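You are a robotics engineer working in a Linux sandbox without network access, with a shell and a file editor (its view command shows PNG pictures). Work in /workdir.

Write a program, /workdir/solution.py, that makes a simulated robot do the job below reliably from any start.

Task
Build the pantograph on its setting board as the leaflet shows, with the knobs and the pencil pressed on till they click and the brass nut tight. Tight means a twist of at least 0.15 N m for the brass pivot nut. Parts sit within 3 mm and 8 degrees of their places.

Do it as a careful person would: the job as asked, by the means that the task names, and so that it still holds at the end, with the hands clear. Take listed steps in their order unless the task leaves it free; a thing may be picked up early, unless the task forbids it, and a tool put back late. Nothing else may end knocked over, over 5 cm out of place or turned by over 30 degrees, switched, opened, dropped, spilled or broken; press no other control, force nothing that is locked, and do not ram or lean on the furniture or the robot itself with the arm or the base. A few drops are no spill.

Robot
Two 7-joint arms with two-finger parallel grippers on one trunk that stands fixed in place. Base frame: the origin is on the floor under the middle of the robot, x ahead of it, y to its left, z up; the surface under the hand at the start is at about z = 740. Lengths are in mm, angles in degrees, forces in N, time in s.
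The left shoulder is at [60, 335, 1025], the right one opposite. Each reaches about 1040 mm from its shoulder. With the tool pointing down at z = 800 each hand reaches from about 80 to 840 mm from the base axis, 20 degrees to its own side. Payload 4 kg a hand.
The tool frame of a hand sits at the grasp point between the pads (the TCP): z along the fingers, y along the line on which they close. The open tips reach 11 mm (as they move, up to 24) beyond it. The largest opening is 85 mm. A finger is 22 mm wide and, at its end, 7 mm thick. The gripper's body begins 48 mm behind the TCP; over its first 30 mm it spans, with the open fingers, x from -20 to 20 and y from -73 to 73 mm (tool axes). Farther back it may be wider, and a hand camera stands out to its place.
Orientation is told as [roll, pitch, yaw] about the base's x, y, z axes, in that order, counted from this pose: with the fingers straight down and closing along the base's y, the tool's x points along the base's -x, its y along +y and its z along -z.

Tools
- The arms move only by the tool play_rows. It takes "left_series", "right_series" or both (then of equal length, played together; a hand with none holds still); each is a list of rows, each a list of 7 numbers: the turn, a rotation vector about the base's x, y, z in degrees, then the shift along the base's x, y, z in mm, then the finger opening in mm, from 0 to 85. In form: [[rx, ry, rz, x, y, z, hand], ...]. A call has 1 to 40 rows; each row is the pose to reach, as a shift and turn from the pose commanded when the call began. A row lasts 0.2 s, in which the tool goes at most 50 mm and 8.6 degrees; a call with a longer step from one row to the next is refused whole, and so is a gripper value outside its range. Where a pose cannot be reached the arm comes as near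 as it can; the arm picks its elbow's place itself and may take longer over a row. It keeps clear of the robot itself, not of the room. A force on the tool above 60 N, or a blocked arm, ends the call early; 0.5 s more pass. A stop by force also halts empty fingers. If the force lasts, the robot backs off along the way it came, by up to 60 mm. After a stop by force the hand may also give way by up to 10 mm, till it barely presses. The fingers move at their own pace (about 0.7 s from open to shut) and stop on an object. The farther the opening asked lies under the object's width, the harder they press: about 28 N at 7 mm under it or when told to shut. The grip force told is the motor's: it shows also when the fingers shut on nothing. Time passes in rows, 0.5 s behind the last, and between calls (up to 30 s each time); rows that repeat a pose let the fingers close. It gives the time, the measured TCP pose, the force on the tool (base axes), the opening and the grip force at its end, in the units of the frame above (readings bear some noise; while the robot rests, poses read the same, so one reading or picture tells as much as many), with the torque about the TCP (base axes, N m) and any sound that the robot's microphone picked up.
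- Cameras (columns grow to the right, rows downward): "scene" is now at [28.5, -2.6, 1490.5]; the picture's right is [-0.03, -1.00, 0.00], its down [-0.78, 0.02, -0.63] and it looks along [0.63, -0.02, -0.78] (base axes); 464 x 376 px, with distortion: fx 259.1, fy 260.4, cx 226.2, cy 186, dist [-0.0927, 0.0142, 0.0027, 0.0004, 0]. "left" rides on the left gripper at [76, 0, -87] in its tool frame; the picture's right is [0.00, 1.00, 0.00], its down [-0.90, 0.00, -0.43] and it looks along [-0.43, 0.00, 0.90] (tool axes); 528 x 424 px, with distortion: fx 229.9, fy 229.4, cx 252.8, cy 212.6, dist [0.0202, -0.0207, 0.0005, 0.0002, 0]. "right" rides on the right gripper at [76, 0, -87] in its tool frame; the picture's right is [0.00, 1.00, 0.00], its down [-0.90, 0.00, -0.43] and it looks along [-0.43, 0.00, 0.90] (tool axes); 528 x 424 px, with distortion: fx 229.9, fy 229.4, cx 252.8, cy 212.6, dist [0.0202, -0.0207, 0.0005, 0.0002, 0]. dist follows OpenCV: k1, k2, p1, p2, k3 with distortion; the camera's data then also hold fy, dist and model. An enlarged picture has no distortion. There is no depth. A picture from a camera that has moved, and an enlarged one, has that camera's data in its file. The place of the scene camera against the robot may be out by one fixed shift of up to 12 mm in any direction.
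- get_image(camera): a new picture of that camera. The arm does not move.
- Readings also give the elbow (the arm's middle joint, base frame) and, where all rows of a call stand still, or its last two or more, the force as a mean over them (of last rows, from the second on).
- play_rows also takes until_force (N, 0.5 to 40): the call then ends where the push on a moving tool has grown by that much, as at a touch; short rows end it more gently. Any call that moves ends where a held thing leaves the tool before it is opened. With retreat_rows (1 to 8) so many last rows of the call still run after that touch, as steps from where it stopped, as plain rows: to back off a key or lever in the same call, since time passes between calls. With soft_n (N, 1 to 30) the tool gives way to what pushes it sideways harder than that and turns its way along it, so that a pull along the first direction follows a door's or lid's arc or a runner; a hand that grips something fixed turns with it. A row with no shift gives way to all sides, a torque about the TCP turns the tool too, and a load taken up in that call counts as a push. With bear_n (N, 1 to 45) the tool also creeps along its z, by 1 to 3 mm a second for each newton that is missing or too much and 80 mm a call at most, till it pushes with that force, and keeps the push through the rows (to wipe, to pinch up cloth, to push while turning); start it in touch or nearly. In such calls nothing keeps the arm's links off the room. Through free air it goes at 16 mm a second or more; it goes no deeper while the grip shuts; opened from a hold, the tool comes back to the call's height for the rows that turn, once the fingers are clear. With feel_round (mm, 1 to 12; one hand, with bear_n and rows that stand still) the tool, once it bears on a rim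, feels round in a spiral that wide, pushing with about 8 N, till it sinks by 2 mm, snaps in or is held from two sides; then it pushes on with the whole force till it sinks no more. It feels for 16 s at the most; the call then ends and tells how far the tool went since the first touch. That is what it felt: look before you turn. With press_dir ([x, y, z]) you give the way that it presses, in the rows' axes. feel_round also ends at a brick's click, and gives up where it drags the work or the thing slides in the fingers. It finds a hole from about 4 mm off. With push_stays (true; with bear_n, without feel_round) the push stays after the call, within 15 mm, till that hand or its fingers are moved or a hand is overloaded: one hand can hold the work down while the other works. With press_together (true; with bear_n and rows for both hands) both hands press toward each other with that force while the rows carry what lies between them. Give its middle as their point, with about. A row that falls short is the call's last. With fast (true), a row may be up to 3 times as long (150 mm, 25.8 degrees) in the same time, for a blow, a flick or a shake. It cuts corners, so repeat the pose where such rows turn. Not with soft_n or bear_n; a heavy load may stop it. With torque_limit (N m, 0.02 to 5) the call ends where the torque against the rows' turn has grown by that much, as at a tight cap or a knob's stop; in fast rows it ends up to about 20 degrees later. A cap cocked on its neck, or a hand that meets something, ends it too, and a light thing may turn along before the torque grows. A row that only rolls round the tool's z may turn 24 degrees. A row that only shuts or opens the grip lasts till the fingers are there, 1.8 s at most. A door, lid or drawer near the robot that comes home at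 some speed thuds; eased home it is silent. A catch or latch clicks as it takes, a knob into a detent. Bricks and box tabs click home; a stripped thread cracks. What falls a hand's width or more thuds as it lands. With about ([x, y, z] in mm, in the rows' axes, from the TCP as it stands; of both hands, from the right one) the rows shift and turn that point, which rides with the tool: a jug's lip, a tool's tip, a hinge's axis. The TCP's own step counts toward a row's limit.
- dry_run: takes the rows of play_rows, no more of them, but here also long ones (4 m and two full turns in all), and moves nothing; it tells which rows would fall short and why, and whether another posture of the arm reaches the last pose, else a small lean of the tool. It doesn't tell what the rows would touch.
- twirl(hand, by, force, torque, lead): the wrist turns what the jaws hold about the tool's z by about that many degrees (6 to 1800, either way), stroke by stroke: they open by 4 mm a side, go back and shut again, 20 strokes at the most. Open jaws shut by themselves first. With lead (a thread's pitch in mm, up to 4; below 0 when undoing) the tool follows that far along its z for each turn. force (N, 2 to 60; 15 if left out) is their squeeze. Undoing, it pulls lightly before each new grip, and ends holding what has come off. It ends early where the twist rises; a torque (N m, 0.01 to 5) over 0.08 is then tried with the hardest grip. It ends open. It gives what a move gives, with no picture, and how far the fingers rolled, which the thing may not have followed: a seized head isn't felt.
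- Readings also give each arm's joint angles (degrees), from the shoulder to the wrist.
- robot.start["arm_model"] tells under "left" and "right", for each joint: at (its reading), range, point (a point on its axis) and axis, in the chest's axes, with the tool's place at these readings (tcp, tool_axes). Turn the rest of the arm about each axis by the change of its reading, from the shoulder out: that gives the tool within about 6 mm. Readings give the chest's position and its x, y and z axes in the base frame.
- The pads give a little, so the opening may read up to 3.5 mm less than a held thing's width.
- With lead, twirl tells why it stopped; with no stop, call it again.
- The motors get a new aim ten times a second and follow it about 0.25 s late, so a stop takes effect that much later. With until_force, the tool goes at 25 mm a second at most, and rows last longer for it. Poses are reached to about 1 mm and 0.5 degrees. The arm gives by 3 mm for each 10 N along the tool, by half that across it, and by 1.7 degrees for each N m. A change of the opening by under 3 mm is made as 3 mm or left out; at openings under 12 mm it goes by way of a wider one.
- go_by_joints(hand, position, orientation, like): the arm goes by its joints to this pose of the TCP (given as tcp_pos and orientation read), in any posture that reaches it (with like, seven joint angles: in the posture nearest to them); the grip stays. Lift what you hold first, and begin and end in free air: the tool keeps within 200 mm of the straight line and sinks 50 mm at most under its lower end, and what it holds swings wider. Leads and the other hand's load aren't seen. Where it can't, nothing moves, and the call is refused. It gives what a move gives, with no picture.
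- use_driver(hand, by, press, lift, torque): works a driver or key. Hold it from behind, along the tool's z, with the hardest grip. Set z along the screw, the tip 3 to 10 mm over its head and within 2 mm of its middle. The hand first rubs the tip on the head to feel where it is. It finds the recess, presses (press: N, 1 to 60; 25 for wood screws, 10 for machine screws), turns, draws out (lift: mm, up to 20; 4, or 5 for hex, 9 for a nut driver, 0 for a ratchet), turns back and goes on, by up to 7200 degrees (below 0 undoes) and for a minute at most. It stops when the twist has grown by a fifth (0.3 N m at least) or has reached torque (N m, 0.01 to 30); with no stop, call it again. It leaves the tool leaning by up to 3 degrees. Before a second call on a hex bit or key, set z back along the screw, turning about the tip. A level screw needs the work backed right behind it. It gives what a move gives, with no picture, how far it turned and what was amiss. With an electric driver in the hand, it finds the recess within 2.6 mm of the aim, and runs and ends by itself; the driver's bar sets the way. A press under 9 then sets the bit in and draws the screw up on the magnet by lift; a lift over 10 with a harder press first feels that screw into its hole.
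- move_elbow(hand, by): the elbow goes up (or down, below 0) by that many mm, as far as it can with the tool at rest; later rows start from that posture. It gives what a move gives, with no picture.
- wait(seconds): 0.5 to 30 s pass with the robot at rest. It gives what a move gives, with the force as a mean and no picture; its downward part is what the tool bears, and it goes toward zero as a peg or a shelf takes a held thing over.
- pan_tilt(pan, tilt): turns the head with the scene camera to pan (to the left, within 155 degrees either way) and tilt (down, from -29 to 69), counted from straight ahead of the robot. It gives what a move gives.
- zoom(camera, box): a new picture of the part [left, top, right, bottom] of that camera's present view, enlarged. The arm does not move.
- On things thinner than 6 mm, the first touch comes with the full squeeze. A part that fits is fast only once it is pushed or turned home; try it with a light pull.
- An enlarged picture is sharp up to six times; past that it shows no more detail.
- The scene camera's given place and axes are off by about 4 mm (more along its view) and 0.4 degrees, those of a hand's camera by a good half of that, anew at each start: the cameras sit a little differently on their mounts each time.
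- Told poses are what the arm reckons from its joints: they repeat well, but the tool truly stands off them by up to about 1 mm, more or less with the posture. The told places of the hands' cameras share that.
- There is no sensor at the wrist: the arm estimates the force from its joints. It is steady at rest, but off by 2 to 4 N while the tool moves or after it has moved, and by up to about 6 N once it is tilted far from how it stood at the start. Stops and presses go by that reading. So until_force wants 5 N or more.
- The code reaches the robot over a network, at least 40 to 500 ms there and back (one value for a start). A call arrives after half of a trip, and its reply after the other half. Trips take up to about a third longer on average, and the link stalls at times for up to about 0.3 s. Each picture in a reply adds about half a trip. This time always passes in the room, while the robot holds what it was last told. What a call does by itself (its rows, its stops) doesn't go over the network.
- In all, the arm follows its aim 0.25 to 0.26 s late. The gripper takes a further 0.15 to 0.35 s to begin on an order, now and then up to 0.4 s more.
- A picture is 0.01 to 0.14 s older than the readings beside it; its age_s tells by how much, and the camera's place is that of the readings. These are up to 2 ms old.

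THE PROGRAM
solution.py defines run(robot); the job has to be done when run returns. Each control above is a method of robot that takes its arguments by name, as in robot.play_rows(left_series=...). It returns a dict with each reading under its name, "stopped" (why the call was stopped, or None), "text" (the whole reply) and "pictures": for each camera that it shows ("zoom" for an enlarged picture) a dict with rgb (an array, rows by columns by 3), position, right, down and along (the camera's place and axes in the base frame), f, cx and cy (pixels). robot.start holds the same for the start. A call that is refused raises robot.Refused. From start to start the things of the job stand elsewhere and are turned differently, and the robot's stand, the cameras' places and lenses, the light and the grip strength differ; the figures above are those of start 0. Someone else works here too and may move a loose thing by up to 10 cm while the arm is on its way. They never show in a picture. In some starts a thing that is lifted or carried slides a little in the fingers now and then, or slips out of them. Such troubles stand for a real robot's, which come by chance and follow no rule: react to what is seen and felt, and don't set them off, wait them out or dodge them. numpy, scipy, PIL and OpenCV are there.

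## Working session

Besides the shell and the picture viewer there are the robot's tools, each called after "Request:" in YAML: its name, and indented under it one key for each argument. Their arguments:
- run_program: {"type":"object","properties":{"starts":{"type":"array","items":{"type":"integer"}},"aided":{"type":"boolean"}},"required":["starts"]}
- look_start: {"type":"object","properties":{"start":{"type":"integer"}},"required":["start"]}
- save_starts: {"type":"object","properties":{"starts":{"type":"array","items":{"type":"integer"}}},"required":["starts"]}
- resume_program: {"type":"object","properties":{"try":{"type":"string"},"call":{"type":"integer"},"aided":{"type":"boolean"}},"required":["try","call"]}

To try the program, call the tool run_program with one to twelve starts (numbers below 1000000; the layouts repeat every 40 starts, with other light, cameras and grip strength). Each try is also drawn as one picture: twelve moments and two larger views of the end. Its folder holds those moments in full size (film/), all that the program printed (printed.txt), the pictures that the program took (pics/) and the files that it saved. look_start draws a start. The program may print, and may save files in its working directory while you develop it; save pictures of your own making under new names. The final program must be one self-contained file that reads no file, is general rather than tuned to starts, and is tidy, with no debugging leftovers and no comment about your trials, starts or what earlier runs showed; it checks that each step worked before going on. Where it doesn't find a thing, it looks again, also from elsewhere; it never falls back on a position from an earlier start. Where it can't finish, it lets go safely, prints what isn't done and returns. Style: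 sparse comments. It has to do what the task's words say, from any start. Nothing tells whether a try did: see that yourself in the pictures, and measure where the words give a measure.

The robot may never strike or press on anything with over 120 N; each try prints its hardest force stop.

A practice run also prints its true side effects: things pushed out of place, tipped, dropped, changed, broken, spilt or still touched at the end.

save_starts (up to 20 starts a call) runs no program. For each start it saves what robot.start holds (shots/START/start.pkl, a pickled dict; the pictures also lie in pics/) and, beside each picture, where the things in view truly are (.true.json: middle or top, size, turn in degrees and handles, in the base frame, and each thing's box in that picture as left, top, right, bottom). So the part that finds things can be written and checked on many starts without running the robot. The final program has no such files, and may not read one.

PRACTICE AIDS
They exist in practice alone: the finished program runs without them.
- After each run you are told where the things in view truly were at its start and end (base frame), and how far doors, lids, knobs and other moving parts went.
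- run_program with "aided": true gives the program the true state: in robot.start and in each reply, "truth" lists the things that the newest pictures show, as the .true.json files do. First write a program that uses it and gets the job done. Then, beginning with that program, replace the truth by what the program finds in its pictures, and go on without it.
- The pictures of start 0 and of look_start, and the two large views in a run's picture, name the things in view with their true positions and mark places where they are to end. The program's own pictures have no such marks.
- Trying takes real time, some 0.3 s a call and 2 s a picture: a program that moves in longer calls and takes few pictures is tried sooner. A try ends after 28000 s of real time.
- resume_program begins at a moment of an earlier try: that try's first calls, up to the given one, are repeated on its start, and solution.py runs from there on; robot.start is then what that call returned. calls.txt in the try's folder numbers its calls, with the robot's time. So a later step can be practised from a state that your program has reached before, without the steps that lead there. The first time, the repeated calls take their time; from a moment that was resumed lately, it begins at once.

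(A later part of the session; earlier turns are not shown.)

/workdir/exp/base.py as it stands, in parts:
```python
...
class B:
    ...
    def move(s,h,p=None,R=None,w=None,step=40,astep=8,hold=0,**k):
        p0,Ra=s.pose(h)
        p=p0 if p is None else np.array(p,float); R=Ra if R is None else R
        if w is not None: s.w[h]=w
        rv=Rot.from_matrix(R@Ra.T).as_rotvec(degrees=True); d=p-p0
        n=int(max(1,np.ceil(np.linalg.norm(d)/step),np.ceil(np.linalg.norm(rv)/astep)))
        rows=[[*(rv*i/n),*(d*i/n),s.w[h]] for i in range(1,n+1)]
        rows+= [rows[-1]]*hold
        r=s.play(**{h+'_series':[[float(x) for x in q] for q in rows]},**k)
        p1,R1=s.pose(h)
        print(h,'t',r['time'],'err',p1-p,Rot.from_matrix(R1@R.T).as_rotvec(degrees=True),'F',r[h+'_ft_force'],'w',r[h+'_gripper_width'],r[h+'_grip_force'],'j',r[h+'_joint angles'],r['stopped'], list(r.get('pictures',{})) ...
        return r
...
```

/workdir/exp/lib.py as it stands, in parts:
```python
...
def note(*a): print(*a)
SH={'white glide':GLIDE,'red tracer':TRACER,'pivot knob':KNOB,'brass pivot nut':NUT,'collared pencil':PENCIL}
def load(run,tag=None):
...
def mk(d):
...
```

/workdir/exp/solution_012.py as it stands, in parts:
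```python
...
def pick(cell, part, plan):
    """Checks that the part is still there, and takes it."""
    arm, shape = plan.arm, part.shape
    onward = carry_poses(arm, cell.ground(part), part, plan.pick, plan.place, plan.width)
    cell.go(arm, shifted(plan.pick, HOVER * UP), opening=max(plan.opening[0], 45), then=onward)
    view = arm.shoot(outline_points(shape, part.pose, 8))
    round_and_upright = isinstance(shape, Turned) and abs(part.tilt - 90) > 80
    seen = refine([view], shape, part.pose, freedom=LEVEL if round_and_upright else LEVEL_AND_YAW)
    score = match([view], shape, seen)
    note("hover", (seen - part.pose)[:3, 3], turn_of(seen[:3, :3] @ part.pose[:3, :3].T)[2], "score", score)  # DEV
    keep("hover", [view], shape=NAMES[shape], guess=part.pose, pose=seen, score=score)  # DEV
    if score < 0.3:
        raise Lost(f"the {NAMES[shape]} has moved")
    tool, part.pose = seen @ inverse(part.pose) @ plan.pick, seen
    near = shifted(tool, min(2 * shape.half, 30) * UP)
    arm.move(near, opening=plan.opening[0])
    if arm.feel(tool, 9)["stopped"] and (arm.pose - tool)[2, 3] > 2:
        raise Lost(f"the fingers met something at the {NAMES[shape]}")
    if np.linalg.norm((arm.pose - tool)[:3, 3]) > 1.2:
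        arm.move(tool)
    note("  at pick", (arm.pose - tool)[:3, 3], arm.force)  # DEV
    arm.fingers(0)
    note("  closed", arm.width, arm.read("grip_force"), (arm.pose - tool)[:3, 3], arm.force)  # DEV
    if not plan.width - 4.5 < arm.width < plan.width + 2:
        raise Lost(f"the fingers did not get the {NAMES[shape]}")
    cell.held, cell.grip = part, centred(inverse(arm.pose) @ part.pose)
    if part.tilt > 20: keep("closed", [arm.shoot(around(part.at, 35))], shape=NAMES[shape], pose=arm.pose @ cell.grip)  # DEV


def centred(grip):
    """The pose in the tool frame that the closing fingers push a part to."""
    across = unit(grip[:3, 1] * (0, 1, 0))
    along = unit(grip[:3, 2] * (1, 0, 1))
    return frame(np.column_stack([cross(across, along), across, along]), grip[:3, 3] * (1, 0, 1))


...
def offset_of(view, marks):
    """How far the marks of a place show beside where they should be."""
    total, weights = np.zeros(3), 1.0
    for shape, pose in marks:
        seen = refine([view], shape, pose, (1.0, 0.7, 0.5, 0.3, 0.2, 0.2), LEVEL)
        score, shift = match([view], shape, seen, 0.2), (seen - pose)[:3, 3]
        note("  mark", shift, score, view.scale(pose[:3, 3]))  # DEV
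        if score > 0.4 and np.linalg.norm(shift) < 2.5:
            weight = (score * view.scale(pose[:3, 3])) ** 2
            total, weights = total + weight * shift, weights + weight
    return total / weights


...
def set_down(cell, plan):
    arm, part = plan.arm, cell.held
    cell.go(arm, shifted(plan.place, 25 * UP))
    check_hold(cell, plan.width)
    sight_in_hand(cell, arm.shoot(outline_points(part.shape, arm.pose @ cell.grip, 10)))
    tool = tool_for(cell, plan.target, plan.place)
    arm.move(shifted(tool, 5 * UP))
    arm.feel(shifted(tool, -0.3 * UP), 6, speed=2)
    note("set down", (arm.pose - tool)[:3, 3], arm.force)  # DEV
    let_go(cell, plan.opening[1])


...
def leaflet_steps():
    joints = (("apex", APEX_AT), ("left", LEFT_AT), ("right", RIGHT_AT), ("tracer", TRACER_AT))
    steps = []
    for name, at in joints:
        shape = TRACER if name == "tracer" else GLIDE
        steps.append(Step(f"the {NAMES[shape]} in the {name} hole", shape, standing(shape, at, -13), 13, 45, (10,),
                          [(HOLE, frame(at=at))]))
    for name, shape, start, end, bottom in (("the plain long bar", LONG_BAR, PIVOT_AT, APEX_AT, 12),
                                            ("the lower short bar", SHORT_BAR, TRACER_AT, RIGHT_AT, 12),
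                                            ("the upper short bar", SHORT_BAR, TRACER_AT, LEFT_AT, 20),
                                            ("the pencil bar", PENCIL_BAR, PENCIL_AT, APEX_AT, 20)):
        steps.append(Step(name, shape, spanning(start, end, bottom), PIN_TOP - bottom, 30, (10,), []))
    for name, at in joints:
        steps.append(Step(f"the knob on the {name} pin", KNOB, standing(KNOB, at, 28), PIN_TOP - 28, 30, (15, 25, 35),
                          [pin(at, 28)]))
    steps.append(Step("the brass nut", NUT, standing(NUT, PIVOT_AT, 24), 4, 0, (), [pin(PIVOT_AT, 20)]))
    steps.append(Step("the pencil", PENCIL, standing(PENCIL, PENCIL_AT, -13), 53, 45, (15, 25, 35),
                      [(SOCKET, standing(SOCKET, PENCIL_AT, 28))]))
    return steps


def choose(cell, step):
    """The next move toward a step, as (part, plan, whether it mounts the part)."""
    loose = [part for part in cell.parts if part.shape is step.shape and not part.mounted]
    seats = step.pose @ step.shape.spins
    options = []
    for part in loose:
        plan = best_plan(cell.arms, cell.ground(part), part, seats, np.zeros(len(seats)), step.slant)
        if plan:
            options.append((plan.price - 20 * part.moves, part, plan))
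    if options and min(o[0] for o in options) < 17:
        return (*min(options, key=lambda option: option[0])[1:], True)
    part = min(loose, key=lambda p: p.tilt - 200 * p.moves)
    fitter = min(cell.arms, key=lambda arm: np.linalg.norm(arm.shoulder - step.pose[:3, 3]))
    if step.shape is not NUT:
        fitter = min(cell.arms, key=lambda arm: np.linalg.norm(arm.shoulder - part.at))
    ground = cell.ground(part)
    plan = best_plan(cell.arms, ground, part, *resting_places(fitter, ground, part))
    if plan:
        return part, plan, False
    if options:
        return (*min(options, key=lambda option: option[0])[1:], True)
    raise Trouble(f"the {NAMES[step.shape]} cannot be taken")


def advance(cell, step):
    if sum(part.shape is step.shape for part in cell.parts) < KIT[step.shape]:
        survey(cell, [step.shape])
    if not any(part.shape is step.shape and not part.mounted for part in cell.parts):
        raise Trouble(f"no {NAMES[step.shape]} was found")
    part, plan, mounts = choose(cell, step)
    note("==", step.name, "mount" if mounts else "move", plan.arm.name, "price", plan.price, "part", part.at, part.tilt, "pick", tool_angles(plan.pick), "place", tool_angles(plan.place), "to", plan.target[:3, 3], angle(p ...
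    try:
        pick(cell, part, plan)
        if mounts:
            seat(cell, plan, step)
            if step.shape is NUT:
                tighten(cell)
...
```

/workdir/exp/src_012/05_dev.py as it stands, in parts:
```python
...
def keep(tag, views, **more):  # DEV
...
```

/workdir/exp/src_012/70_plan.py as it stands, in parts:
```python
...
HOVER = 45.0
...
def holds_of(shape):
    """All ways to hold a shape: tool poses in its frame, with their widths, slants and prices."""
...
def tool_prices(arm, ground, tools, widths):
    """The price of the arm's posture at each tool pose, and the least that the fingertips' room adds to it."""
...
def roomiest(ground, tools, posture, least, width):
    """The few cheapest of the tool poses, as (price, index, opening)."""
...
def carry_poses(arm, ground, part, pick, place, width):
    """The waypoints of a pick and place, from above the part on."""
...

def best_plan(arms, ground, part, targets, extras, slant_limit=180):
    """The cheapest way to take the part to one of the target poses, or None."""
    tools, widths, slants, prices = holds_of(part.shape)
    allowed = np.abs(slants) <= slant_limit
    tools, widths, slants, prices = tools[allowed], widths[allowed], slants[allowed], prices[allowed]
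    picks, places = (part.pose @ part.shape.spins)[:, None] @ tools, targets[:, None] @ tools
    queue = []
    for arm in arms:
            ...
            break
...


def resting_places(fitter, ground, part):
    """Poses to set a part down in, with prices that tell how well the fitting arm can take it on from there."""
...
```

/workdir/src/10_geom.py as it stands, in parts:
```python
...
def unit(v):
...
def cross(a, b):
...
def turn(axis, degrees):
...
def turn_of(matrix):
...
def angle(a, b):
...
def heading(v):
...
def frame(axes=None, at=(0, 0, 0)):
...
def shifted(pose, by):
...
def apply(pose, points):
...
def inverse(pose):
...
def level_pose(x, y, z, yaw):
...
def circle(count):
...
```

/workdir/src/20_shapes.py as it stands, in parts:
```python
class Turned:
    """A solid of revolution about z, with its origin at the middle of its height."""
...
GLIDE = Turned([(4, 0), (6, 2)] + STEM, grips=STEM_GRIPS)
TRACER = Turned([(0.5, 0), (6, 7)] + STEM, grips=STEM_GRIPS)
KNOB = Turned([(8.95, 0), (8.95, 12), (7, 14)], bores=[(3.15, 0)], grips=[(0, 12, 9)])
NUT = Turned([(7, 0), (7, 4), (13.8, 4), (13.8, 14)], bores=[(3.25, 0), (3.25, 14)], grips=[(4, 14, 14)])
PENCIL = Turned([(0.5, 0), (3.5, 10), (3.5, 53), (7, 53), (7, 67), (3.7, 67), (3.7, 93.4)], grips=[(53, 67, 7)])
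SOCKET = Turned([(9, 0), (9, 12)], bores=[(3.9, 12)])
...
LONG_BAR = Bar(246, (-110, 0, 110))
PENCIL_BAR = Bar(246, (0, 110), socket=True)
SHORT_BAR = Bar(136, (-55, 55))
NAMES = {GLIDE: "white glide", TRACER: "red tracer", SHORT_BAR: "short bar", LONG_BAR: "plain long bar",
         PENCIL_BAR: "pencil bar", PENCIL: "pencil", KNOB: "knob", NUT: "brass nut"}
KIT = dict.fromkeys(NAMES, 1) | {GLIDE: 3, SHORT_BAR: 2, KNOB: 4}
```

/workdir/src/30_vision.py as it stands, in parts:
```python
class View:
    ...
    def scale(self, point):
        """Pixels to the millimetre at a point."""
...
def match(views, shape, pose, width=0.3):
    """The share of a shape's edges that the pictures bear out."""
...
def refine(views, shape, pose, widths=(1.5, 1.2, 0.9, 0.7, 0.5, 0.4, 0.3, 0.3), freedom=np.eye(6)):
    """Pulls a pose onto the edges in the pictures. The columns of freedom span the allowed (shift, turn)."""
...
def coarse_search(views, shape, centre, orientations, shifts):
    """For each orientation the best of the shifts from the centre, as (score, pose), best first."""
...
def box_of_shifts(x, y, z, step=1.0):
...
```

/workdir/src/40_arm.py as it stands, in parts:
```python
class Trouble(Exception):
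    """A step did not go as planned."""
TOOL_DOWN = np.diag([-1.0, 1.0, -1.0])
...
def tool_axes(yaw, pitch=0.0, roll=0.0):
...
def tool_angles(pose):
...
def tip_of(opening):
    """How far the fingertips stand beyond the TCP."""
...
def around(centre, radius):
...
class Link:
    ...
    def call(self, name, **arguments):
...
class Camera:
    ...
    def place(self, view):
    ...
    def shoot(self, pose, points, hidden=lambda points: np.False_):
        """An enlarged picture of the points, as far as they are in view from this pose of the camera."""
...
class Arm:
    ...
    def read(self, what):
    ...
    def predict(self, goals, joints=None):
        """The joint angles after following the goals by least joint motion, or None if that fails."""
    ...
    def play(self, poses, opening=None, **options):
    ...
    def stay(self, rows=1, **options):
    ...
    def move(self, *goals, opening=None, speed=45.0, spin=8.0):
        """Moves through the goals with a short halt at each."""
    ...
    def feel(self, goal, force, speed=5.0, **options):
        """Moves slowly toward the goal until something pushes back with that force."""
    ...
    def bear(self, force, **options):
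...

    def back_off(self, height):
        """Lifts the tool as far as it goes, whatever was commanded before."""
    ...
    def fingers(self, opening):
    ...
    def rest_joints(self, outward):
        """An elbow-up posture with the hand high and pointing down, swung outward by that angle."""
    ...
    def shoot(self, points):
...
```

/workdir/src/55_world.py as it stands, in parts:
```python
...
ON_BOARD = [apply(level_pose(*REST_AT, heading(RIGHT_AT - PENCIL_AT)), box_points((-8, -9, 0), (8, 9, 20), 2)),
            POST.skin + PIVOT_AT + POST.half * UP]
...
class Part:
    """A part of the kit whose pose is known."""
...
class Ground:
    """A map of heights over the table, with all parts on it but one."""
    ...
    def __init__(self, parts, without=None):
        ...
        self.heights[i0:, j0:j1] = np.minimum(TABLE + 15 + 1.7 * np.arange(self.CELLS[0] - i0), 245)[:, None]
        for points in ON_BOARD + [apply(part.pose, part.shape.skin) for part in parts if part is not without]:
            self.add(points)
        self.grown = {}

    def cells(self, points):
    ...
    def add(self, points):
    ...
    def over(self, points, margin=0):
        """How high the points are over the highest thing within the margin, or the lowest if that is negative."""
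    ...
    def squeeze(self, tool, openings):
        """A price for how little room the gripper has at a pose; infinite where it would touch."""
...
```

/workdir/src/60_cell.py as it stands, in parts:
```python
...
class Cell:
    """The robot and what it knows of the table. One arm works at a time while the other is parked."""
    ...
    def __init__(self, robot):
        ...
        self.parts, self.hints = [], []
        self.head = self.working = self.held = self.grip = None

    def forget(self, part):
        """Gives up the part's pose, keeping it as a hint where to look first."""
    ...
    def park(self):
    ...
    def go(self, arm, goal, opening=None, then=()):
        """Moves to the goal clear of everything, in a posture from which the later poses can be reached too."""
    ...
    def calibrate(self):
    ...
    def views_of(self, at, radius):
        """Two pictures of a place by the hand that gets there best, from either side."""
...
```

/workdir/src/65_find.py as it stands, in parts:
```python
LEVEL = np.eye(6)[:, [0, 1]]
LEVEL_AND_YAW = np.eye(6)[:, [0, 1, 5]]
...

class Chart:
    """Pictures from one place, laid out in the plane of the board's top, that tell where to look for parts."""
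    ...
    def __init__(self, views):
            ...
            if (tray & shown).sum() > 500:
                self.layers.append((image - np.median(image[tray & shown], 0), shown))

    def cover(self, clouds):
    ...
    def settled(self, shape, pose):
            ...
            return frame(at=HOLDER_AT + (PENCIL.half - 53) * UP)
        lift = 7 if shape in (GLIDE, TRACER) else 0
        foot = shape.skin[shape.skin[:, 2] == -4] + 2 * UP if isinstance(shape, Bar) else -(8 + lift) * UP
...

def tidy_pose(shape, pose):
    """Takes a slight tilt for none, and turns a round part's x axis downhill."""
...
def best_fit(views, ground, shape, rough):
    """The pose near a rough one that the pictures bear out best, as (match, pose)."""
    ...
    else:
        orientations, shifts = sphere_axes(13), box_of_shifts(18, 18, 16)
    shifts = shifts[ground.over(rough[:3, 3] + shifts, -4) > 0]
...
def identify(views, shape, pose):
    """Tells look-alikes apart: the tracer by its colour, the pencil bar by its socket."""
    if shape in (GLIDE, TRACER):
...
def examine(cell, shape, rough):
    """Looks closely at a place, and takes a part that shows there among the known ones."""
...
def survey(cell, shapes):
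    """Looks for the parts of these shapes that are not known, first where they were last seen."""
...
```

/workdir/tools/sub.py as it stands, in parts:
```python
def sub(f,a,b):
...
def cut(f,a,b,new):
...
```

View /workdir/view/a.png

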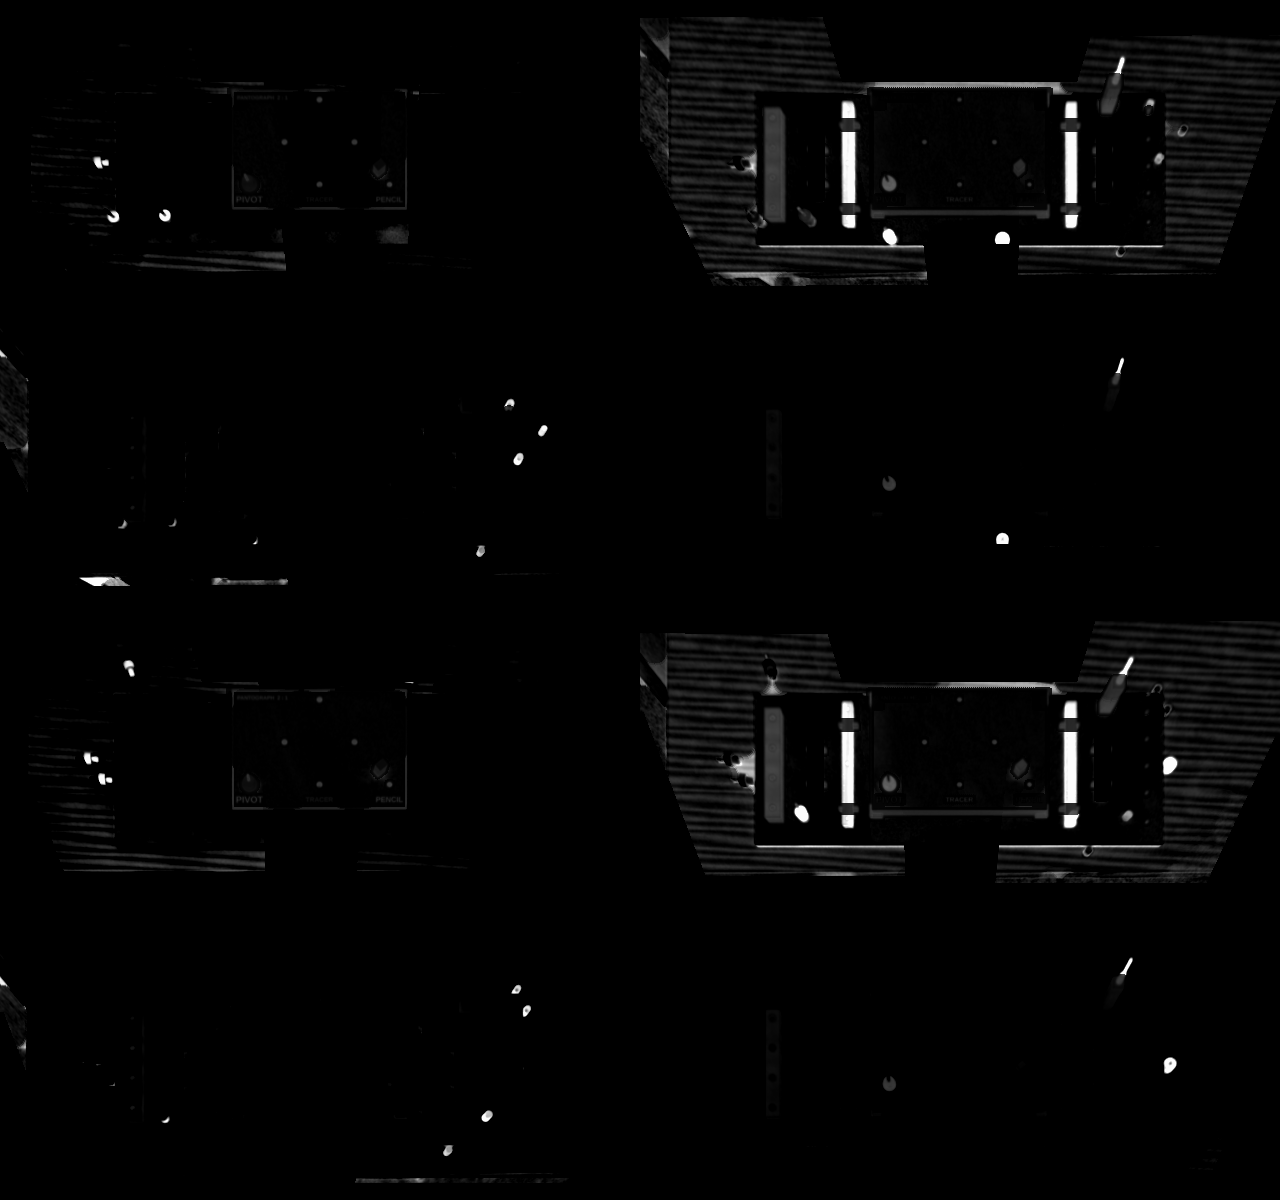

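```bash
cd /workdir; python3 - <<'EOF'
exec(open('/workdir/tools/sub.py').read())
sub('20_shapes.py','PENCIL: "pencil", KNOB: "knob", NUT: "brass nut"}','KNOB: "knob", NUT: "brass nut", PENCIL: "pencil"}')
sub('65_find.py','''                self.layers.append((image - np.median(image[tray & shown], 0), shown))
''','''                image -= np.median(image[tray & shown], 0)
                self.layers.append((image, shown & table_in(image[..., 0] * shown > 0.2, tray)))
''')
sub('65_find.py','''class Chart:''','''def table_in(bright, tray):
    """The hull of the bright cells that join the tray, which leaves out the dark floor."""
    patches = cv2.connectedComponents(cv2.morphologyEx((bright | tray).astype(np.uint8), cv2.MORPH_OPEN, np.ones((5, 5))))[1]
    joined = np.isin(patches, patches[tray]) & (patches > 0)
    hull = cv2.convexHull(cv2.findNonZero(joined.astype(np.uint8)))
    return cv2.fillConvexPoly(np.zeros(bright.shape, np.uint8), hull, 1) > 0


class Chart:''')
cut('65_find.py','        lift = 7 if','def tidy_pose','''        lift = 3 * (shape in (GLIDE, TRACER)) * UP
        foot = shape.skin[shape.skin[:, 2] == -4] + 2 * UP if isinstance(shape, Bar) else -8 * UP - 2 * lift
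        levels = np.arange(TABLE, 70)
        free = np.array([ground.over(apply(pose, foot) + sight * z / sight[2], -3).min() >= 0 for z in levels])
        lowest, first_met = levels[free.argmax()], levels[~free].max(initial=TABLE)
        return shifted(pose, sight * min((lowest + first_met) / 2, lowest + 14) / sight[2] + lift)


''')
sub('65_find.py','box_of_shifts(18, 18, 16)','box_of_shifts(18, 18, 20, 1.25)')

sub('70_plan.py','''def best_plan(arms, ground, part, targets, extras, slant_limit=180):
    """The cheapest way to take the part to one of the target poses, or None."""
    tools, widths, slants, prices = holds_of(part.shape)
''','''def best_plan(arms, ground, part, targets, extras, slant_limit=180, doubt=0):
    """The cheapest way to take the part to one of the target poses, or None. Doubt varies the choice of hold."""
    tools, widths, slants, prices = holds_of(part.shape)
    prices = prices + np.random.default_rng(doubt).uniform(0, min(doubt, 3), len(prices))
''')
sub('70_plan.py','''def resting_places(''','''def best_stance(arms, ground, tools, extras, width):
    """The cheapest of these tool poses for one of the arms, as (arm, index, opening)."""
    options = []
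    for arm in arms:
        posture, least = (prices[:, 0] for prices in tool_prices(arm, ground, tools[:, None], [width]))
        options += [(price, arm, i, opening) for price, i, opening in roomiest(ground, tools, posture + extras, least, width)]
    for _, arm, i, opening in sorted(options, key=lambda option: option[0]):
        if arm.predict([shifted(tools[i], HOVER * UP), tools[i]], arm.rest_joints(0)) is not None:
            return arm, i, opening
    raise Trouble("there is no room for the hand")


def resting_places(''')
EOF
cat > src/80_handle.py <<'EOF'


def outline_points(shape, pose, margin):
    points = apply(pose, shape.skin[::7])
    return np.vstack([points + step for step in around(np.zeros(3), margin)])


def glance(cell, arm, part, freedom):
    """The part's pose by one picture from where the hand is, or None if it is not near its known pose."""
    view = arm.shoot(outline_points(part.shape, part.pose, 8)).among(cell.ground(part))
    seen = refine([view], part.shape, part.pose, freedom=freedom)
    score = match([view], part.shape, seen)
    note("glance", (seen - part.pose)[:3, 3], turn_of(seen[:3, :3] @ part.pose[:3, :3].T), "score", score)  # DEV
    keep("hover", [view], shape=NAMES[part.shape], guess=part.pose, pose=seen, score=score)  # DEV
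    return seen if score > 0.4 else None


def pick(cell, part, plan):
    """Checks that the part is still there, and takes it."""
    arm, shape = plan.arm, part.shape
    onward = carry_poses(arm, cell.ground(part), part, plan.pick, plan.place, plan.width)
    cell.go(arm, shifted(plan.pick, HOVER * UP), opening=max(plan.opening[0], 45), then=onward)
    round_and_upright = isinstance(shape, Turned) and abs(part.tilt - 90) > 80
    seen = glance(cell, arm, part, LEVEL if round_and_upright else LEVEL_AND_YAW)
    if seen is None:
        raise Trouble(f"the {NAMES[shape]} has moved")
    tool, part.pose = seen @ inverse(part.pose) @ plan.pick, seen
    arm.move(shifted(tool, min(2 * shape.half, 30) * UP), opening=plan.opening[0])
    if arm.feel(tool, 9)["stopped"] and (arm.pose - tool)[2, 3] > 2:
        raise Trouble(f"the fingers met something at the {NAMES[shape]}")
    if np.linalg.norm((arm.pose - tool)[:3, 3]) > 1.2:
        arm.move(tool)
    arm.fingers(0)
    note("  closed", arm.width, arm.read("grip_force"), (arm.pose - tool)[:3, 3], arm.force)  # DEV
    if not plan.width - 4 < arm.width < plan.width + 2:
        raise Trouble(f"the fingers did not get the {NAMES[shape]}")
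    cell.held, cell.grip, cell.width = part, centred(inverse(arm.pose) @ part.pose), plan.width


def centred(grip):
    """The pose in the tool frame that the closing fingers push a part to."""
    across = unit(grip[:3, 1] * (0, 1, 0))
    along = unit(grip[:3, 2] * (1, 0, 1))
    return frame(np.column_stack([cross(across, along), across, along]), grip[:3, 3] * (1, 0, 1))


def sight_in_hand(cell, also=()):
    """Measures how the held part sits between the fingers, by a picture that shows these points too."""
    arm, shape = cell.working, cell.held.shape
    if not cell.holding:
        raise Trouble(f"the {NAMES[shape]} has slipped out")
    guess, axes = arm.pose @ cell.grip, arm.pose[:3, :3]
    view = arm.shoot(np.vstack([outline_points(shape, guess, 10), *also]))
    turns = axes[:, 1:] if isinstance(shape, Bar) else axes[:, 1:2]
    freedom = np.block([[axes, np.zeros(turns.shape)], [np.zeros((3, 3)), turns]])

    def fit(start):
        pose = refine([view], shape, start, (1.2, 0.9, 0.6, 0.4, 0.3, 0.2, 0.2, 0.2), freedom)
        return match([view], shape, pose, 0.2), pose

    score, pose = fit(guess)
    slides = box_of_shifts(14, 0, 14) @ axes.T
    swings = [turn(axes[:, 1], a) @ guess[:3, :3] for a in np.arange(-16, 16.1) * min(5, 100 / shape.reach)]
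    others = [fit(start) for _, start in coarse_search([view], shape, guess[:3, 3], swings, slides)[:8]]
    note("in hand", (pose - guess)[:3, 3] @ axes, (turn_of(pose[:3, :3] @ guess[:3, :3].T) @ axes)[1], "score", score, max(o[0] for o in others), "width", arm.width)  # DEV
    score, pose = max([(score + 0.06, pose)] + others, key=lambda option: option[0])
    if np.linalg.norm((pose - guess)[:3, 3]) > 2: note("  SLID", (pose - guess)[:3, 3] @ axes, (turn_of(pose[:3, :3] @ guess[:3, :3].T) @ axes)[1])  # DEV
    keep("hand", [view], shape=NAMES[shape], guess=guess, pose=pose, score=score)  # DEV
    if score < 0.33:
        raise Trouble(f"the {NAMES[shape]} does not show in the hand")
    cell.grip = inverse(arm.pose) @ pose
    return view


def offset_of(view, marks):
    """How far the marks of a place show beside where they should be."""
    total, weights = np.zeros(3), 1.0
    for shape, pose in marks:
        seen = refine([view], shape, pose, (1.0, 0.7, 0.5, 0.3, 0.2, 0.2), LEVEL)
        score, shift = match([view], shape, seen, 0.2), (seen - pose)[:3, 3]
        note("  mark", shift, score)  # DEV
        if score > 0.4 and np.linalg.norm(shift) < 2.5:
            weight = (score * view.scale(pose[:3, 3])) ** 2
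            total, weights = total + weight * shift, weights + weight
    return total / weights


def tool_for(cell, target, planned):
    """The tool pose, near the planned one, that brings the held part to the target, or None if it has no room."""
    if isinstance(cell.held.shape, Bar):
        tool = min(target @ cell.held.shape.spins @ inverse(cell.grip), key=lambda t: angle(t[:3, 0], planned[:3, 0]))
    else:
        axis = planned[:3, :3] @ cell.grip[:3, 2]
        axes = turn(cross(axis, target[:3, 2]), angle(axis, target[:3, 2])) @ planned[:3, :3]
        tool = frame(axes, target[:3, 3] - axes @ cell.grip[:3, 3])
    roomy = np.isfinite(cell.ground().squeeze(shifted(tool, 2.5 * UP), [cell.width]))
    return tool if roomy and cell.working.predict([tool]) is not None else None


def revised(cell, plan, targets, extras):
    """The plan for a part that sits in the fingers otherwise than was planned."""
    tools = targets @ inverse(cell.grip)
    _, i, opening = best_stance([plan.arm], cell.ground(), tools, extras, plan.width)
    note("  revised", tool_angles(tools[i]), targets[i][:3, 3], angle(targets[i][:3, 2], UP))  # DEV
    return plan._replace(place=tools[i], target=targets[i], opening=(plan.opening[0], opening))


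def let_go(cell, opening):
    arm, part = cell.working, cell.held
    part.pose = tidy_pose(part.shape, arm.pose @ cell.grip)
    arm.play([arm.pose])
    arm.fingers(opening)
    cell.held = None
    arm.back_off(HOVER)


def set_down(cell, plan):
    arm, part = plan.arm, cell.held
    for _ in range(3):
        cell.go(arm, shifted(plan.place, 25 * UP))
        sight_in_hand(cell)
        tool = tool_for(cell, plan.target, plan.place)
        if tool is not None:
            arm.move(shifted(tool, 8 * UP))
            arm.feel(shifted(tool, -0.3 * UP), 6, speed=2)
            note("set down", (arm.pose - tool)[:3, 3], arm.force)  # DEV
            return let_go(cell, plan.opening[1])
        plan = revised(cell, plan, *resting_places(arm, cell.ground(), part))
    raise Trouble(f"the {NAMES[part.shape]} cannot be set down")


def seat(cell, plan, step):
    """Lowers the held part into or onto its place and lets go."""
    arm, shape = plan.arm, step.shape
    marks = [outline_points(mark, pose, 4) for mark, pose in step.marks]
    home = step.rest + min(0.3 * (step.travel - step.rest), 2.5)
    for attempt in range(5):
        aside = -16 * unit(plan.place[:3, 0] * (1, 1, 0)) * bool(step.marks)
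        cell.go(arm, shifted(plan.place, (step.travel + 18) * UP + aside))
        offset = offset_of(sight_in_hand(cell, marks), step.marks)
        tool = tool_for(cell, shifted(plan.target, offset), plan.place)
        if tool is None:
            plan = revised(cell, plan, step.pose @ shape.spins, 0)
            continue

        def gap():
            return (arm.pose - tool)[2, 3]

        arm.move(shifted(tool, (step.travel + 10) * UP))
        arm.move(shifted(tool, (step.travel + 4) * UP))
        cell.hints.append((shape, shifted(step.pose, step.rest * UP)))
        arm.feel(shifted(tool, (step.rest - 3) * UP), 8, speed=3)
        note("  felt", (arm.pose - tool)[:3, 3], arm.force, turn_of(arm.pose[:3, :3] @ tool[:3, :3].T))  # DEV
        if gap() > home and cell.holding and (attempt or shape is NUT or gap() < step.travel - 4):
            arm.bear(9, feel_round=3.5)
            note("  felt round", (arm.pose - tool)[:3, 3], arm.force, turn_of(arm.pose[:3, :3] @ tool[:3, :3].T))  # DEV
        if not cell.holding:
            raise Trouble(f"the {NAMES[shape]} has slipped out")
        # What has begun to go on is not lifted again: it would take the work along.
        if shape is NUT:
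            arm.twirl(360)
        if shape is NUT or gap() < step.travel - 3:
            return let_go(cell, plan.opening[1])
        arm.back_off(12)
    raise Trouble(f"the {NAMES[shape]} does not go into its place")


def press(cell, part, clicks):
    """Presses a part home with the shut fingertips, and tells whether more than so many clicks have been heard."""
    top, tip = part.pose @ frame(at=part.shape.half * UP), tip_of(0)
    leans = np.array([-30, -20, -10, 0, 10, 20, 30])
    tools = [spin @ frame(axes, -axes @ (-np.clip(lean, -9, 9), 0, tip)) for lean in leans
             for axes in [tool_axes(0, lean)] for spin in part.shape.spins]
    tools = top @ np.array(tools)
    extras = np.repeat(np.abs(leans) / 15, len(part.shape.spins))
    arms = sorted(cell.arms, key=lambda arm: arm is not cell.working)
    try:
        arm, i, _ = best_stance(arms[:1], cell.ground(part), tools, extras, 0)
    except Trouble:
        arm, i, _ = best_stance(arms[1:], cell.ground(part), tools, extras, 0)
    cell.go(arm, shifted(tools[i], 25 * UP), then=[tools[i]])
    arm.fingers(0)
    arm.move(shifted(tools[i], 9 * UP))
    arm.feel(shifted(tools[i], -4 * UP), 6, speed=3)
    for force in (15, 20, 26, 33):
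        arm.bear(force)
        height = (arm.pose - tools[i])[2, 3]
        note("  pressed", force, tool_angles(tools[i]), (arm.pose - tools[i])[:3, 3], arm.force)  # DEV
        if cell.link.clicks > clicks or height < -5:
            break
    arm.back_off(HOVER + force / 2)
    if abs(height) > 4:
        raise Trouble(f"the {NAMES[part.shape]} is not at the right height")
    return cell.link.clicks > clicks


def tighten(cell, part):
    """Screws the nut down, and tells whether it holds the twist."""
    width = 2 * NUT.grips[0][1]
    tools = part.pose @ NUT.spins @ frame(TOOL_DOWN, (tip_of(width) - 2) * UP)
    arm, i, opening = best_stance(cell.arms, cell.ground(part), tools, 0, width)
    cell.go(arm, shifted(tools[i], 25 * UP), opening=opening, then=[tools[i]])
    if arm.feel(tools[i], 9)["stopped"] and (arm.pose - tools[i])[2, 3] > 2:
        raise Trouble("the fingers met something at the brass nut")
    tight = any(arm.twirl(1080)["stopped"] for _ in range(4)) and arm.twirl(60)["stopped"]
    arm.fingers(opening)
    arm.back_off(HOVER)
    return "torque" in str(tight)


def recover(cell, plan):
    """Leaves the hand empty and clear after a failed move; a part that is still held is set down."""
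    arm = cell.working
    if cell.held:
        arm.stay(3)
        cell.held.pose = arm.pose @ cell.grip
    if cell.holding:
        try:
            arm.back_off(20)
            set_down(cell, revised(cell, plan, *resting_places(arm, cell.ground(), cell.held)))
        except Trouble as why:
            note("recover:", why)  # DEV
            put_back(cell, plan)
    elif cell.held:
        fall = cell.ground().over(cell.held.at) - 10
        cell.held.pose = shifted(cell.held.pose, -fall * UP)
    cell.held = None
    arm.fingers(max(arm.width, *plan.opening))
    arm.back_off(50)


def put_back(cell, plan):
    """Lowers what is held where it was taken, or failing that where the hand is."""
    arm = cell.working
    try:
        cell.go(arm, shifted(plan.pick, 30 * UP))
        arm.feel(plan.pick, 6, speed=2)
    except Trouble:
        arm.feel(shifted(arm.pose, (TABLE - arm.pose[2, 3]) * UP), 6)
    cell.held.pose = arm.pose @ cell.grip
EOF
cat > src/90_main.py <<'EOF'


# A part begins to engage `travel` mm above its pose, and stops `rest` mm above it until it is made fast.
Step = collections.namedtuple("Step", "name shape pose travel rest slant marks")
HOLE = Turned([(HOLE_RADIUS, 0), (HOLE_RADIUS, 0.01)])


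def standing(shape, at, bottom):
    return frame(at=at + (bottom + shape.half) * UP)


def spanning(start, end, bottom):
    return level_pose(*((start + end) / 2 + (bottom + 4) * UP), heading(end - start))


def pin(at, bottom, top):
    """What shows of a pin or screw, as (shape, pose)."""
    shape = Turned([(3, 0), (3, top - bottom - 1.5), (1.7, top - bottom)])
    return shape, standing(shape, at, bottom)


def leaflet_steps():
    joints = (("apex", APEX_AT), ("left", LEFT_AT), ("right", RIGHT_AT), ("tracer", TRACER_AT))
    steps = []
    for name, at in joints:
        shape = TRACER if name == "tracer" else GLIDE
        steps.append(Step(f"the {NAMES[shape]} in the {name} hole", shape, standing(shape, at, -13), 13, 0, 45,
                          [(HOLE, frame(at=at))]))
    for name, shape, start, end, bottom in (("the plain long bar", LONG_BAR, PIVOT_AT, APEX_AT, 12),
                                            ("the lower short bar", SHORT_BAR, TRACER_AT, RIGHT_AT, 12),
                                            ("the upper short bar", SHORT_BAR, TRACER_AT, LEFT_AT, 20),
                                            ("the pencil bar", PENCIL_BAR, PENCIL_AT, APEX_AT, 20)):
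        steps.append(Step(name, shape, spanning(start, end, bottom), PIN_TOP - bottom, 0, 30, []))
    for name, at in joints:
        steps.append(Step(f"the knob on the {name} pin", KNOB, standing(KNOB, at, 28), PIN_TOP - 28, 1.2, 30,
                          [pin(at, 28, PIN_TOP)]))
    steps.append(Step("the brass nut", NUT, standing(NUT, PIVOT_AT, 20), 8, 5.3, 0, [pin(PIVOT_AT, 20, 28)]))
    steps.append(Step("the pencil", PENCIL, standing(PENCIL, PENCIL_AT, -13), 53, 1.2, 45,
                      [(SOCKET, standing(SOCKET, PENCIL_AT, 28))]))
    return steps


def sits_at(step, pose):
    off = (pose - step.pose)[:3, 3]
    turned = min(angle(spun[:3, 0], step.pose[:3, 0]) for spun in pose @ step.shape.spins)
    return (np.linalg.norm(off[:2]) < 3.5 and -4 < off[2] < step.rest + 3.5 and angle(pose[:3, 2], UP) < 9
            and (isinstance(step.shape, Turned) or turned < 4))


def part_at(cell, step):
    """The part that sits in a step's place, or None."""
    for part in cell.parts:
        if part.shape is step.shape and part.step is None and sits_at(step, part.pose):
            rise = np.clip((part.pose - step.pose)[2, 3], 0, step.rest) * (step.shape is NUT)
            part.step, part.pose = step, shifted(step.pose, rise * UP)
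        if part.step is step:
            return part
    return None


def choose(cell, step, doubt):
    """The next move toward a step, as (part, plan, whether it mounts the part)."""
    loose = [part for part in cell.parts if part.step is None]
    wanted = sorted((part for part in loose if part.shape is step.shape), key=lambda p: p.tilt - 200 * p.moves)
    if not wanted:
        raise Trouble(f"no {NAMES[step.shape]} was found")
    seats = step.pose @ step.shape.spins
    plans = [(part, best_plan(cell.arms, cell.ground(part), part, seats, np.zeros(len(seats)), step.slant, doubt))
             for part in wanted]
    direct = min(((part, plan) for part, plan in plans if plan), default=None,
                 key=lambda option: option[1].price - 20 * option[0].moves)
    if direct and direct[1].price - 20 * direct[0].moves < 17 + doubt:
        return *direct, True
    beside = [part for part in loose if part not in wanted and not part.moves
              and any(np.linalg.norm(apply(part.pose, part.shape.skin) - p.at, axis=1).min() < 55 for p in wanted)]
    for part in wanted + ([] if direct else beside):
        goal = step.pose[:3, 3] if part.shape is NUT else part.at
        fitter, ground = min(cell.arms, key=lambda arm: np.linalg.norm(arm.shoulder - goal)), cell.ground(part)
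        plan = best_plan(cell.arms, ground, part, *resting_places(fitter, ground, part), doubt=doubt)
        if plan:
            return part, plan, False
    if direct:
        return *direct, True
    for part in wanted:
        cell.forget(part)
    raise Trouble(f"the {NAMES[step.shape]} cannot be taken")


def advance(cell, step, doubt):
    """Makes one move toward a step: mounts its part, or sets a part down where or as it is easier to take."""
    part, plan, mounts = choose(cell, step, doubt)
    note("==", step.name, "mount" if mounts else "move", plan.arm.name, "price", plan.price, "part", part.at, part.tilt, "pick", tool_angles(plan.pick), "place", tool_angles(plan.place), "to", plan.target[:3, 3], angle(plan.target[:3, 2], UP), "w", plan.width, np.array(plan.opening), (inverse(part.pose) @ plan.pick)[:3, 3])  # DEV
    try:
        pick(cell, part, plan)
        if mounts:
            seat(cell, plan, step)
            seen = glance(cell, plan.arm, part, np.eye(6))
            if seen is not None and sits_at(step, seen) and sits_at(step, part.pose):
                cell.hints.clear()
                return
        else:
            set_down(cell, plan)
    except Trouble as why:
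        note("FAILED", why)  # DEV
        if cell.working is plan.arm:
            recover(cell, plan)
        cell.forget(part)
        raise
    cell.parts.remove(part)
    again = examine(cell, part.shape, part.pose)
    if again:
        again.moves = part.moves + (not mounts)


def fasten(cell, part, clicks):
    """Presses or screws a part home, if it needs that, and tells whether it is fast."""
    try:
        if part.shape is NUT:
            tight, part.pose = tighten(cell, part), part.step.pose
            return tight and glance(cell, cell.working, part, LEVEL) is not None
        return part.shape not in (KNOB, PENCIL) or press(cell, part, clicks)
    except Trouble:
        cell.working.back_off(50)
        cell.forget(part)
        raise


def carry_out(cell, step):
    clicks, troubles = cell.link.clicks, 0
    for _ in range(16):
        try:
            survey(cell, [step.shape])
            part = part_at(cell, step)
            if part is None:
                advance(cell, step, troubles)
                continue
            part.fast = part.fast or fasten(cell, part, clicks)
            if part.fast:
                return
            cell.forget(part)
            raise Trouble(f"the {NAMES[step.shape]} is not fast")
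        except Trouble as why:
            note("TROUBLE", why)  # DEV
            troubles += 1
            if troubles == 7:
                raise
    raise Trouble(f"the {NAMES[step.shape]} does not stay in its place")


def inspect(cell):
    """Looks over the work, and doubts the uppermost parts that do not show in their places."""
    views = cell.views_of(vec(-5, 0, 20), 170)
    for part in [part for part in cell.parts if part.fast and part.shape not in (GLIDE, TRACER)]:
        among = [view.among(cell.ground(part)) for view in views]
        seen = refine(among, part.shape, part.pose, freedom=LEVEL)
        note("inspect", part.step.name, (seen - part.pose)[:3, 3], match(among, part.shape, seen, 0.5))  # DEV
        if match(among, part.shape, seen, 0.5) < 0.35 or not sits_at(part.step, seen):
            cell.parts.remove(part)
            again = examine(cell, part.shape, part.pose)
            if again and part_at(cell, part.step) is again:
                again.fast = True


def run(robot):
    cell, steps = Cell(robot), leaflet_steps()

    def undone():
        return [step for step in steps if not any(part.step is step and part.fast for part in cell.parts)]

    try:
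        cell.calibrate()
        survey(cell, list(NAMES))
        for _ in range(3):
            if undone():
                for step in undone():
                    carry_out(cell, step)
                inspect(cell)
    except Trouble as why:
        print(f"Stopped: {why}.")
    try:
        cell.park()
    except Trouble as why:
        print(f"The arm could not be parked: {why}.")
    if undone():
        print("Not done:", "; ".join(step.name for step in undone()) + ".")
EOF
python3 - <<'EOF'
exec(open('/workdir/tools/sub.py').read())
sub('60_cell.py','''        self.head = self.working = self.held = self.grip = None
''','''        self.head = self.working = self.held = self.grip = self.width = None

    @property
    def holding(self):
        return self.held is not None and self.working.width > min(self.width - 4, 4)
''')
sub('40_arm.py','''    def back_off(self, height):''','''    def twirl(self, degrees):
        reply = self.link.call("twirl", hand=self.name, by=degrees, force=20, torque=0.28, lead=1.0)
        self.aim, self.opening = None, self.width
        note("  twirled", self.pose[:3, 3], self.width)  # DEV
        return reply

    def back_off(self, height):''')
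EOF
tools/build.sh dev; python3 -m pyflakes solution.py 2>&1 | head
```

```text
1795 solution.py
python3.13: No module named pyflakes
```

```bash
cd /workdir; python3 - <<'EOF'
exec(open('/workdir/tools/sub.py').read())
sub('60_cell.py','self.grip = self.width = None','self.grip = None')
sub('60_cell.py','self.working.width > min(self.width - 4, 4)','self.working.width > 2.5')
sub('80_handle.py','cell.held, cell.grip, cell.width = part, centred(inverse(arm.pose) @ part.pose), plan.width','cell.held, cell.grip = part, centred(inverse(arm.pose) @ part.pose)')
sub('80_handle.py','[cell.width]))','[cell.working.width]))')
sub('80_handle.py','tools, extras, plan.width)','tools, extras, plan.arm.width)')
sub('80_handle.py','        cell.hints.append((shape, shifted(step.pose, step.rest * UP)))\n','')
sub('90_main.py','                cell.hints.clear()\n','')
sub('40_arm.py','torque=0.28','torque=0.25')
sub('55_world.py','''        for points in ON_BOARD + [apply(part.pose, part.shape.skin) for part in parts if part is not without]:
            self.add(points)
''','''        for points in ON_BOARD:
            self.add(points)
        for part in sorted((part for part in parts if part is not without), key=lambda part: part.at[2]):
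            self.add(apply(part.pose, part.shape.skin))
            if part.shape is PENCIL_BAR and part.step:
                cv2.circle(self.heights, self.cells(PENCIL_AT)[::-1].tolist(), 3, -16, -1)
''')
cut('90_main.py','def fasten(','def carry_out','''def fasten(cell, part, clicks):
    """Presses or screws a part home if it needs that."""
    try:
        if part.shape is NUT:
            tight, part.pose = tighten(cell, part), part.step.pose
            if not tight or glance(cell, cell.working, part, LEVEL) is None:
                raise Trouble("the brass nut is not tight on the bar")
        if part.shape in (KNOB, PENCIL) and not any(press(cell, part, clicks) for _ in range(2)):
            print(f"No click was heard from {part.step.name}, though it was pressed down twice.")
    except Trouble:
        cell.working.back_off(50)
        cell.forget(part)
        raise
    part.fast = True


''')
sub('90_main.py','''            if part is None:
                advance(cell, step, troubles)
                continue
            part.fast = part.fast or fasten(cell, part, clicks)
            if part.fast:
                return
            cell.forget(part)
            raise Trouble(f"the {NAMES[step.shape]} is not fast")
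''','''            if part:
                return fasten(cell, part, clicks)
            advance(cell, step, troubles)
''')
sub('90_main.py','part.fast and part.shape not in (GLIDE, TRACER)]','part.fast and part.shape in (KNOB, NUT, PENCIL)]')
sub('80_handle.py','''    if cell.held:
        arm.stay(3)
''','''    if cell.held:
        arm.stay(3)
        note("  recover", arm.pose[:3, 3], arm.width)  # DEV
''')
EOF
cat > tools/names.py <<'EOF'
# crude check for undefined or unused global names in solution.py
import ast,builtins,sys,symtable
src=open('/workdir/solution.py').read(); top=symtable.symtable(src,'s','exec')
defined={s.get_name() for s in top.get_symbols() if s.is_assigned() or s.is_imported() or s.is_namespace()}
used=set()
def walk(t):
    for s in t.get_symbols():
        if s.is_referenced() and (s.is_global() or t is top): used.add(s.get_name())
        if t is not top and t.get_type()=='function' and s.is_local() and not s.is_referenced() and not s.get_name().startswith(('_','.')) and not any(s.get_name() in c.get_identifiers() for c in t.get_children()): print('unused local',t.get_name(),s.get_name())
    for c in t.get_children(): walk(c)
walk(top)
print('undefined',sorted(used-defined-set(dir(builtins)))); print('unused',sorted(defined-used-{'run'}))
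tree=ast.parse(src); attrs={n.attr for n in ast.walk(tree) if isinstance(n,ast.Attribute) and isinstance(n.ctx,ast.Load)}
print('unused methods',[f.name for c in tree.body if isinstance(c,ast.ClassDef) for f in c.body if isinstance(f,ast.FunctionDef) and f.name not in attrs and not f.name.startswith('__')])
print('long',[i+1 for i,l in enumerate(src.split('\n')) if len(l)>120 and not l.endswith('# DEV')])
EOF
tools/build.sh dev; python3 tools/names.py
cat > exp/e0.py <<'EOF'
# re-run best_fit on saved examine views
exec(open('/workdir/exp/lib.py').read())
np.set_printoptions(precision=1,suppress=True,linewidth=200)
for d in load(sys.argv[1],'examine')[:int(sys.argv[2])]:
    V=[mk(v) for v in d['views']]; sh=SH[d['shape']]; t0=time.time()
    g=Ground([Part(SH[n],p) for n,p in d.get('parts',[])]); m=LONG_BAR if sh is PENCIL_BAR else sh
    s,p=best_fit(V,g,m,d['rough']); s2,p=identify(V,m,p)
    wrong=[round(best_fit(V,g,o,frame(at=d['rough'][:3,3]))[0],2) for o in (GLIDE,KNOB,NUT) if o is not sh] if len(sys.argv)>3 else ''
    print(NAMES[s2],round(d['score'],2),'->',round(s,2),(p-d['pose'])[:3,3],round(angle(p[:3,2],UP)),wrong,round(time.time()-t0,1))
EOF
python3 exp/e0.py 012_start1 14 w
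```

```text
1796 solution.py
unused local __init__ flank
unused local outline eye
unused local box_points spacing
unused local lambda points
unused local play axes
unused local rest_joints self
unused local find_board count
unused local fixed_boxes side
unused local settled ground
unused local settled foot
unused local identify flange
unused local charts span
unused local tool_prices w
unused local outline_points points
unused local press tip
unused local choose seats
undefined []
unused ['_']
unused methods []
long [1057, 1071, 1131, 1168, 1186, 1342]
white glide 0.61 -> 0.61 [ 0. -0. -0.] 90 [np.float64(0.46), np.float64(0.23)] 3.8
white glide 0.7 -> 0.72 [-0.  0.  0.] 0 [np.float64(0.38), np.float64(0.34)] 3.5
short bar 0.74 -> 0.74 [ 0. -0.  0.] 0 [np.float64(0.19), np.float64(0.24), np.float64(0.17)] 4.4
white glide 0.69 -> 0.7 [0. 0. 0.] 0 [np.float64(0.68), np.float64(0.28), np.float64(0.26)] 4.6
  sockets [0.1 0.1]
plain long bar 0.64 -> 0.64 [0. 0. 0.] 0 [np.float64(0.18), np.float64(0.36), np.float64(0.34)] 4.7
white glide 0.74 -> 0.75 [-0. -0. -0.] 0 [np.float64(0.29), np.float64(0.3)] 3.5
  sockets [0.7 0.1]
pencil bar 0.68 -> 0.58 [-0. -0. -0.] 0 [np.float64(0.21), np.float64(0.36), np.float64(0.23)] 4.8
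short bar 0.84 -> 0.84 [-0.  0. -0.] 0 [np.float64(0.17), np.float64(0.32), np.float64(0.29)] 4.5
pencil 0.32 -> 0.44 [  0.8   4.  -16.3] 0 [np.float64(0.19), np.float64(0.34), np.float64(0.42)] 5.2
knob 0.72 -> 0.72 [ 0.  0. -0.] 0 [np.float64(0.2), np.float64(0.32)] 3.6
brass nut 0.62 -> 0.62 [-0.  0. -0.] 31 [np.float64(0.21), np.float64(0.3)] 3.5
knob 0.77 -> 0.78 [-0. -0.  0.] 0 [np.float64(0.2), np.float64(0.33)] 3.5
knob 0.78 -> 0.78 [-0. -0.  0.] 0 [np.float64(0.2), np.float64(0.3)] 3.3
knob 0.6 -> 0.6 [ 0. -0.  0.] 0 [np.float64(0.26), np.float64(0.32)] 3.7
```

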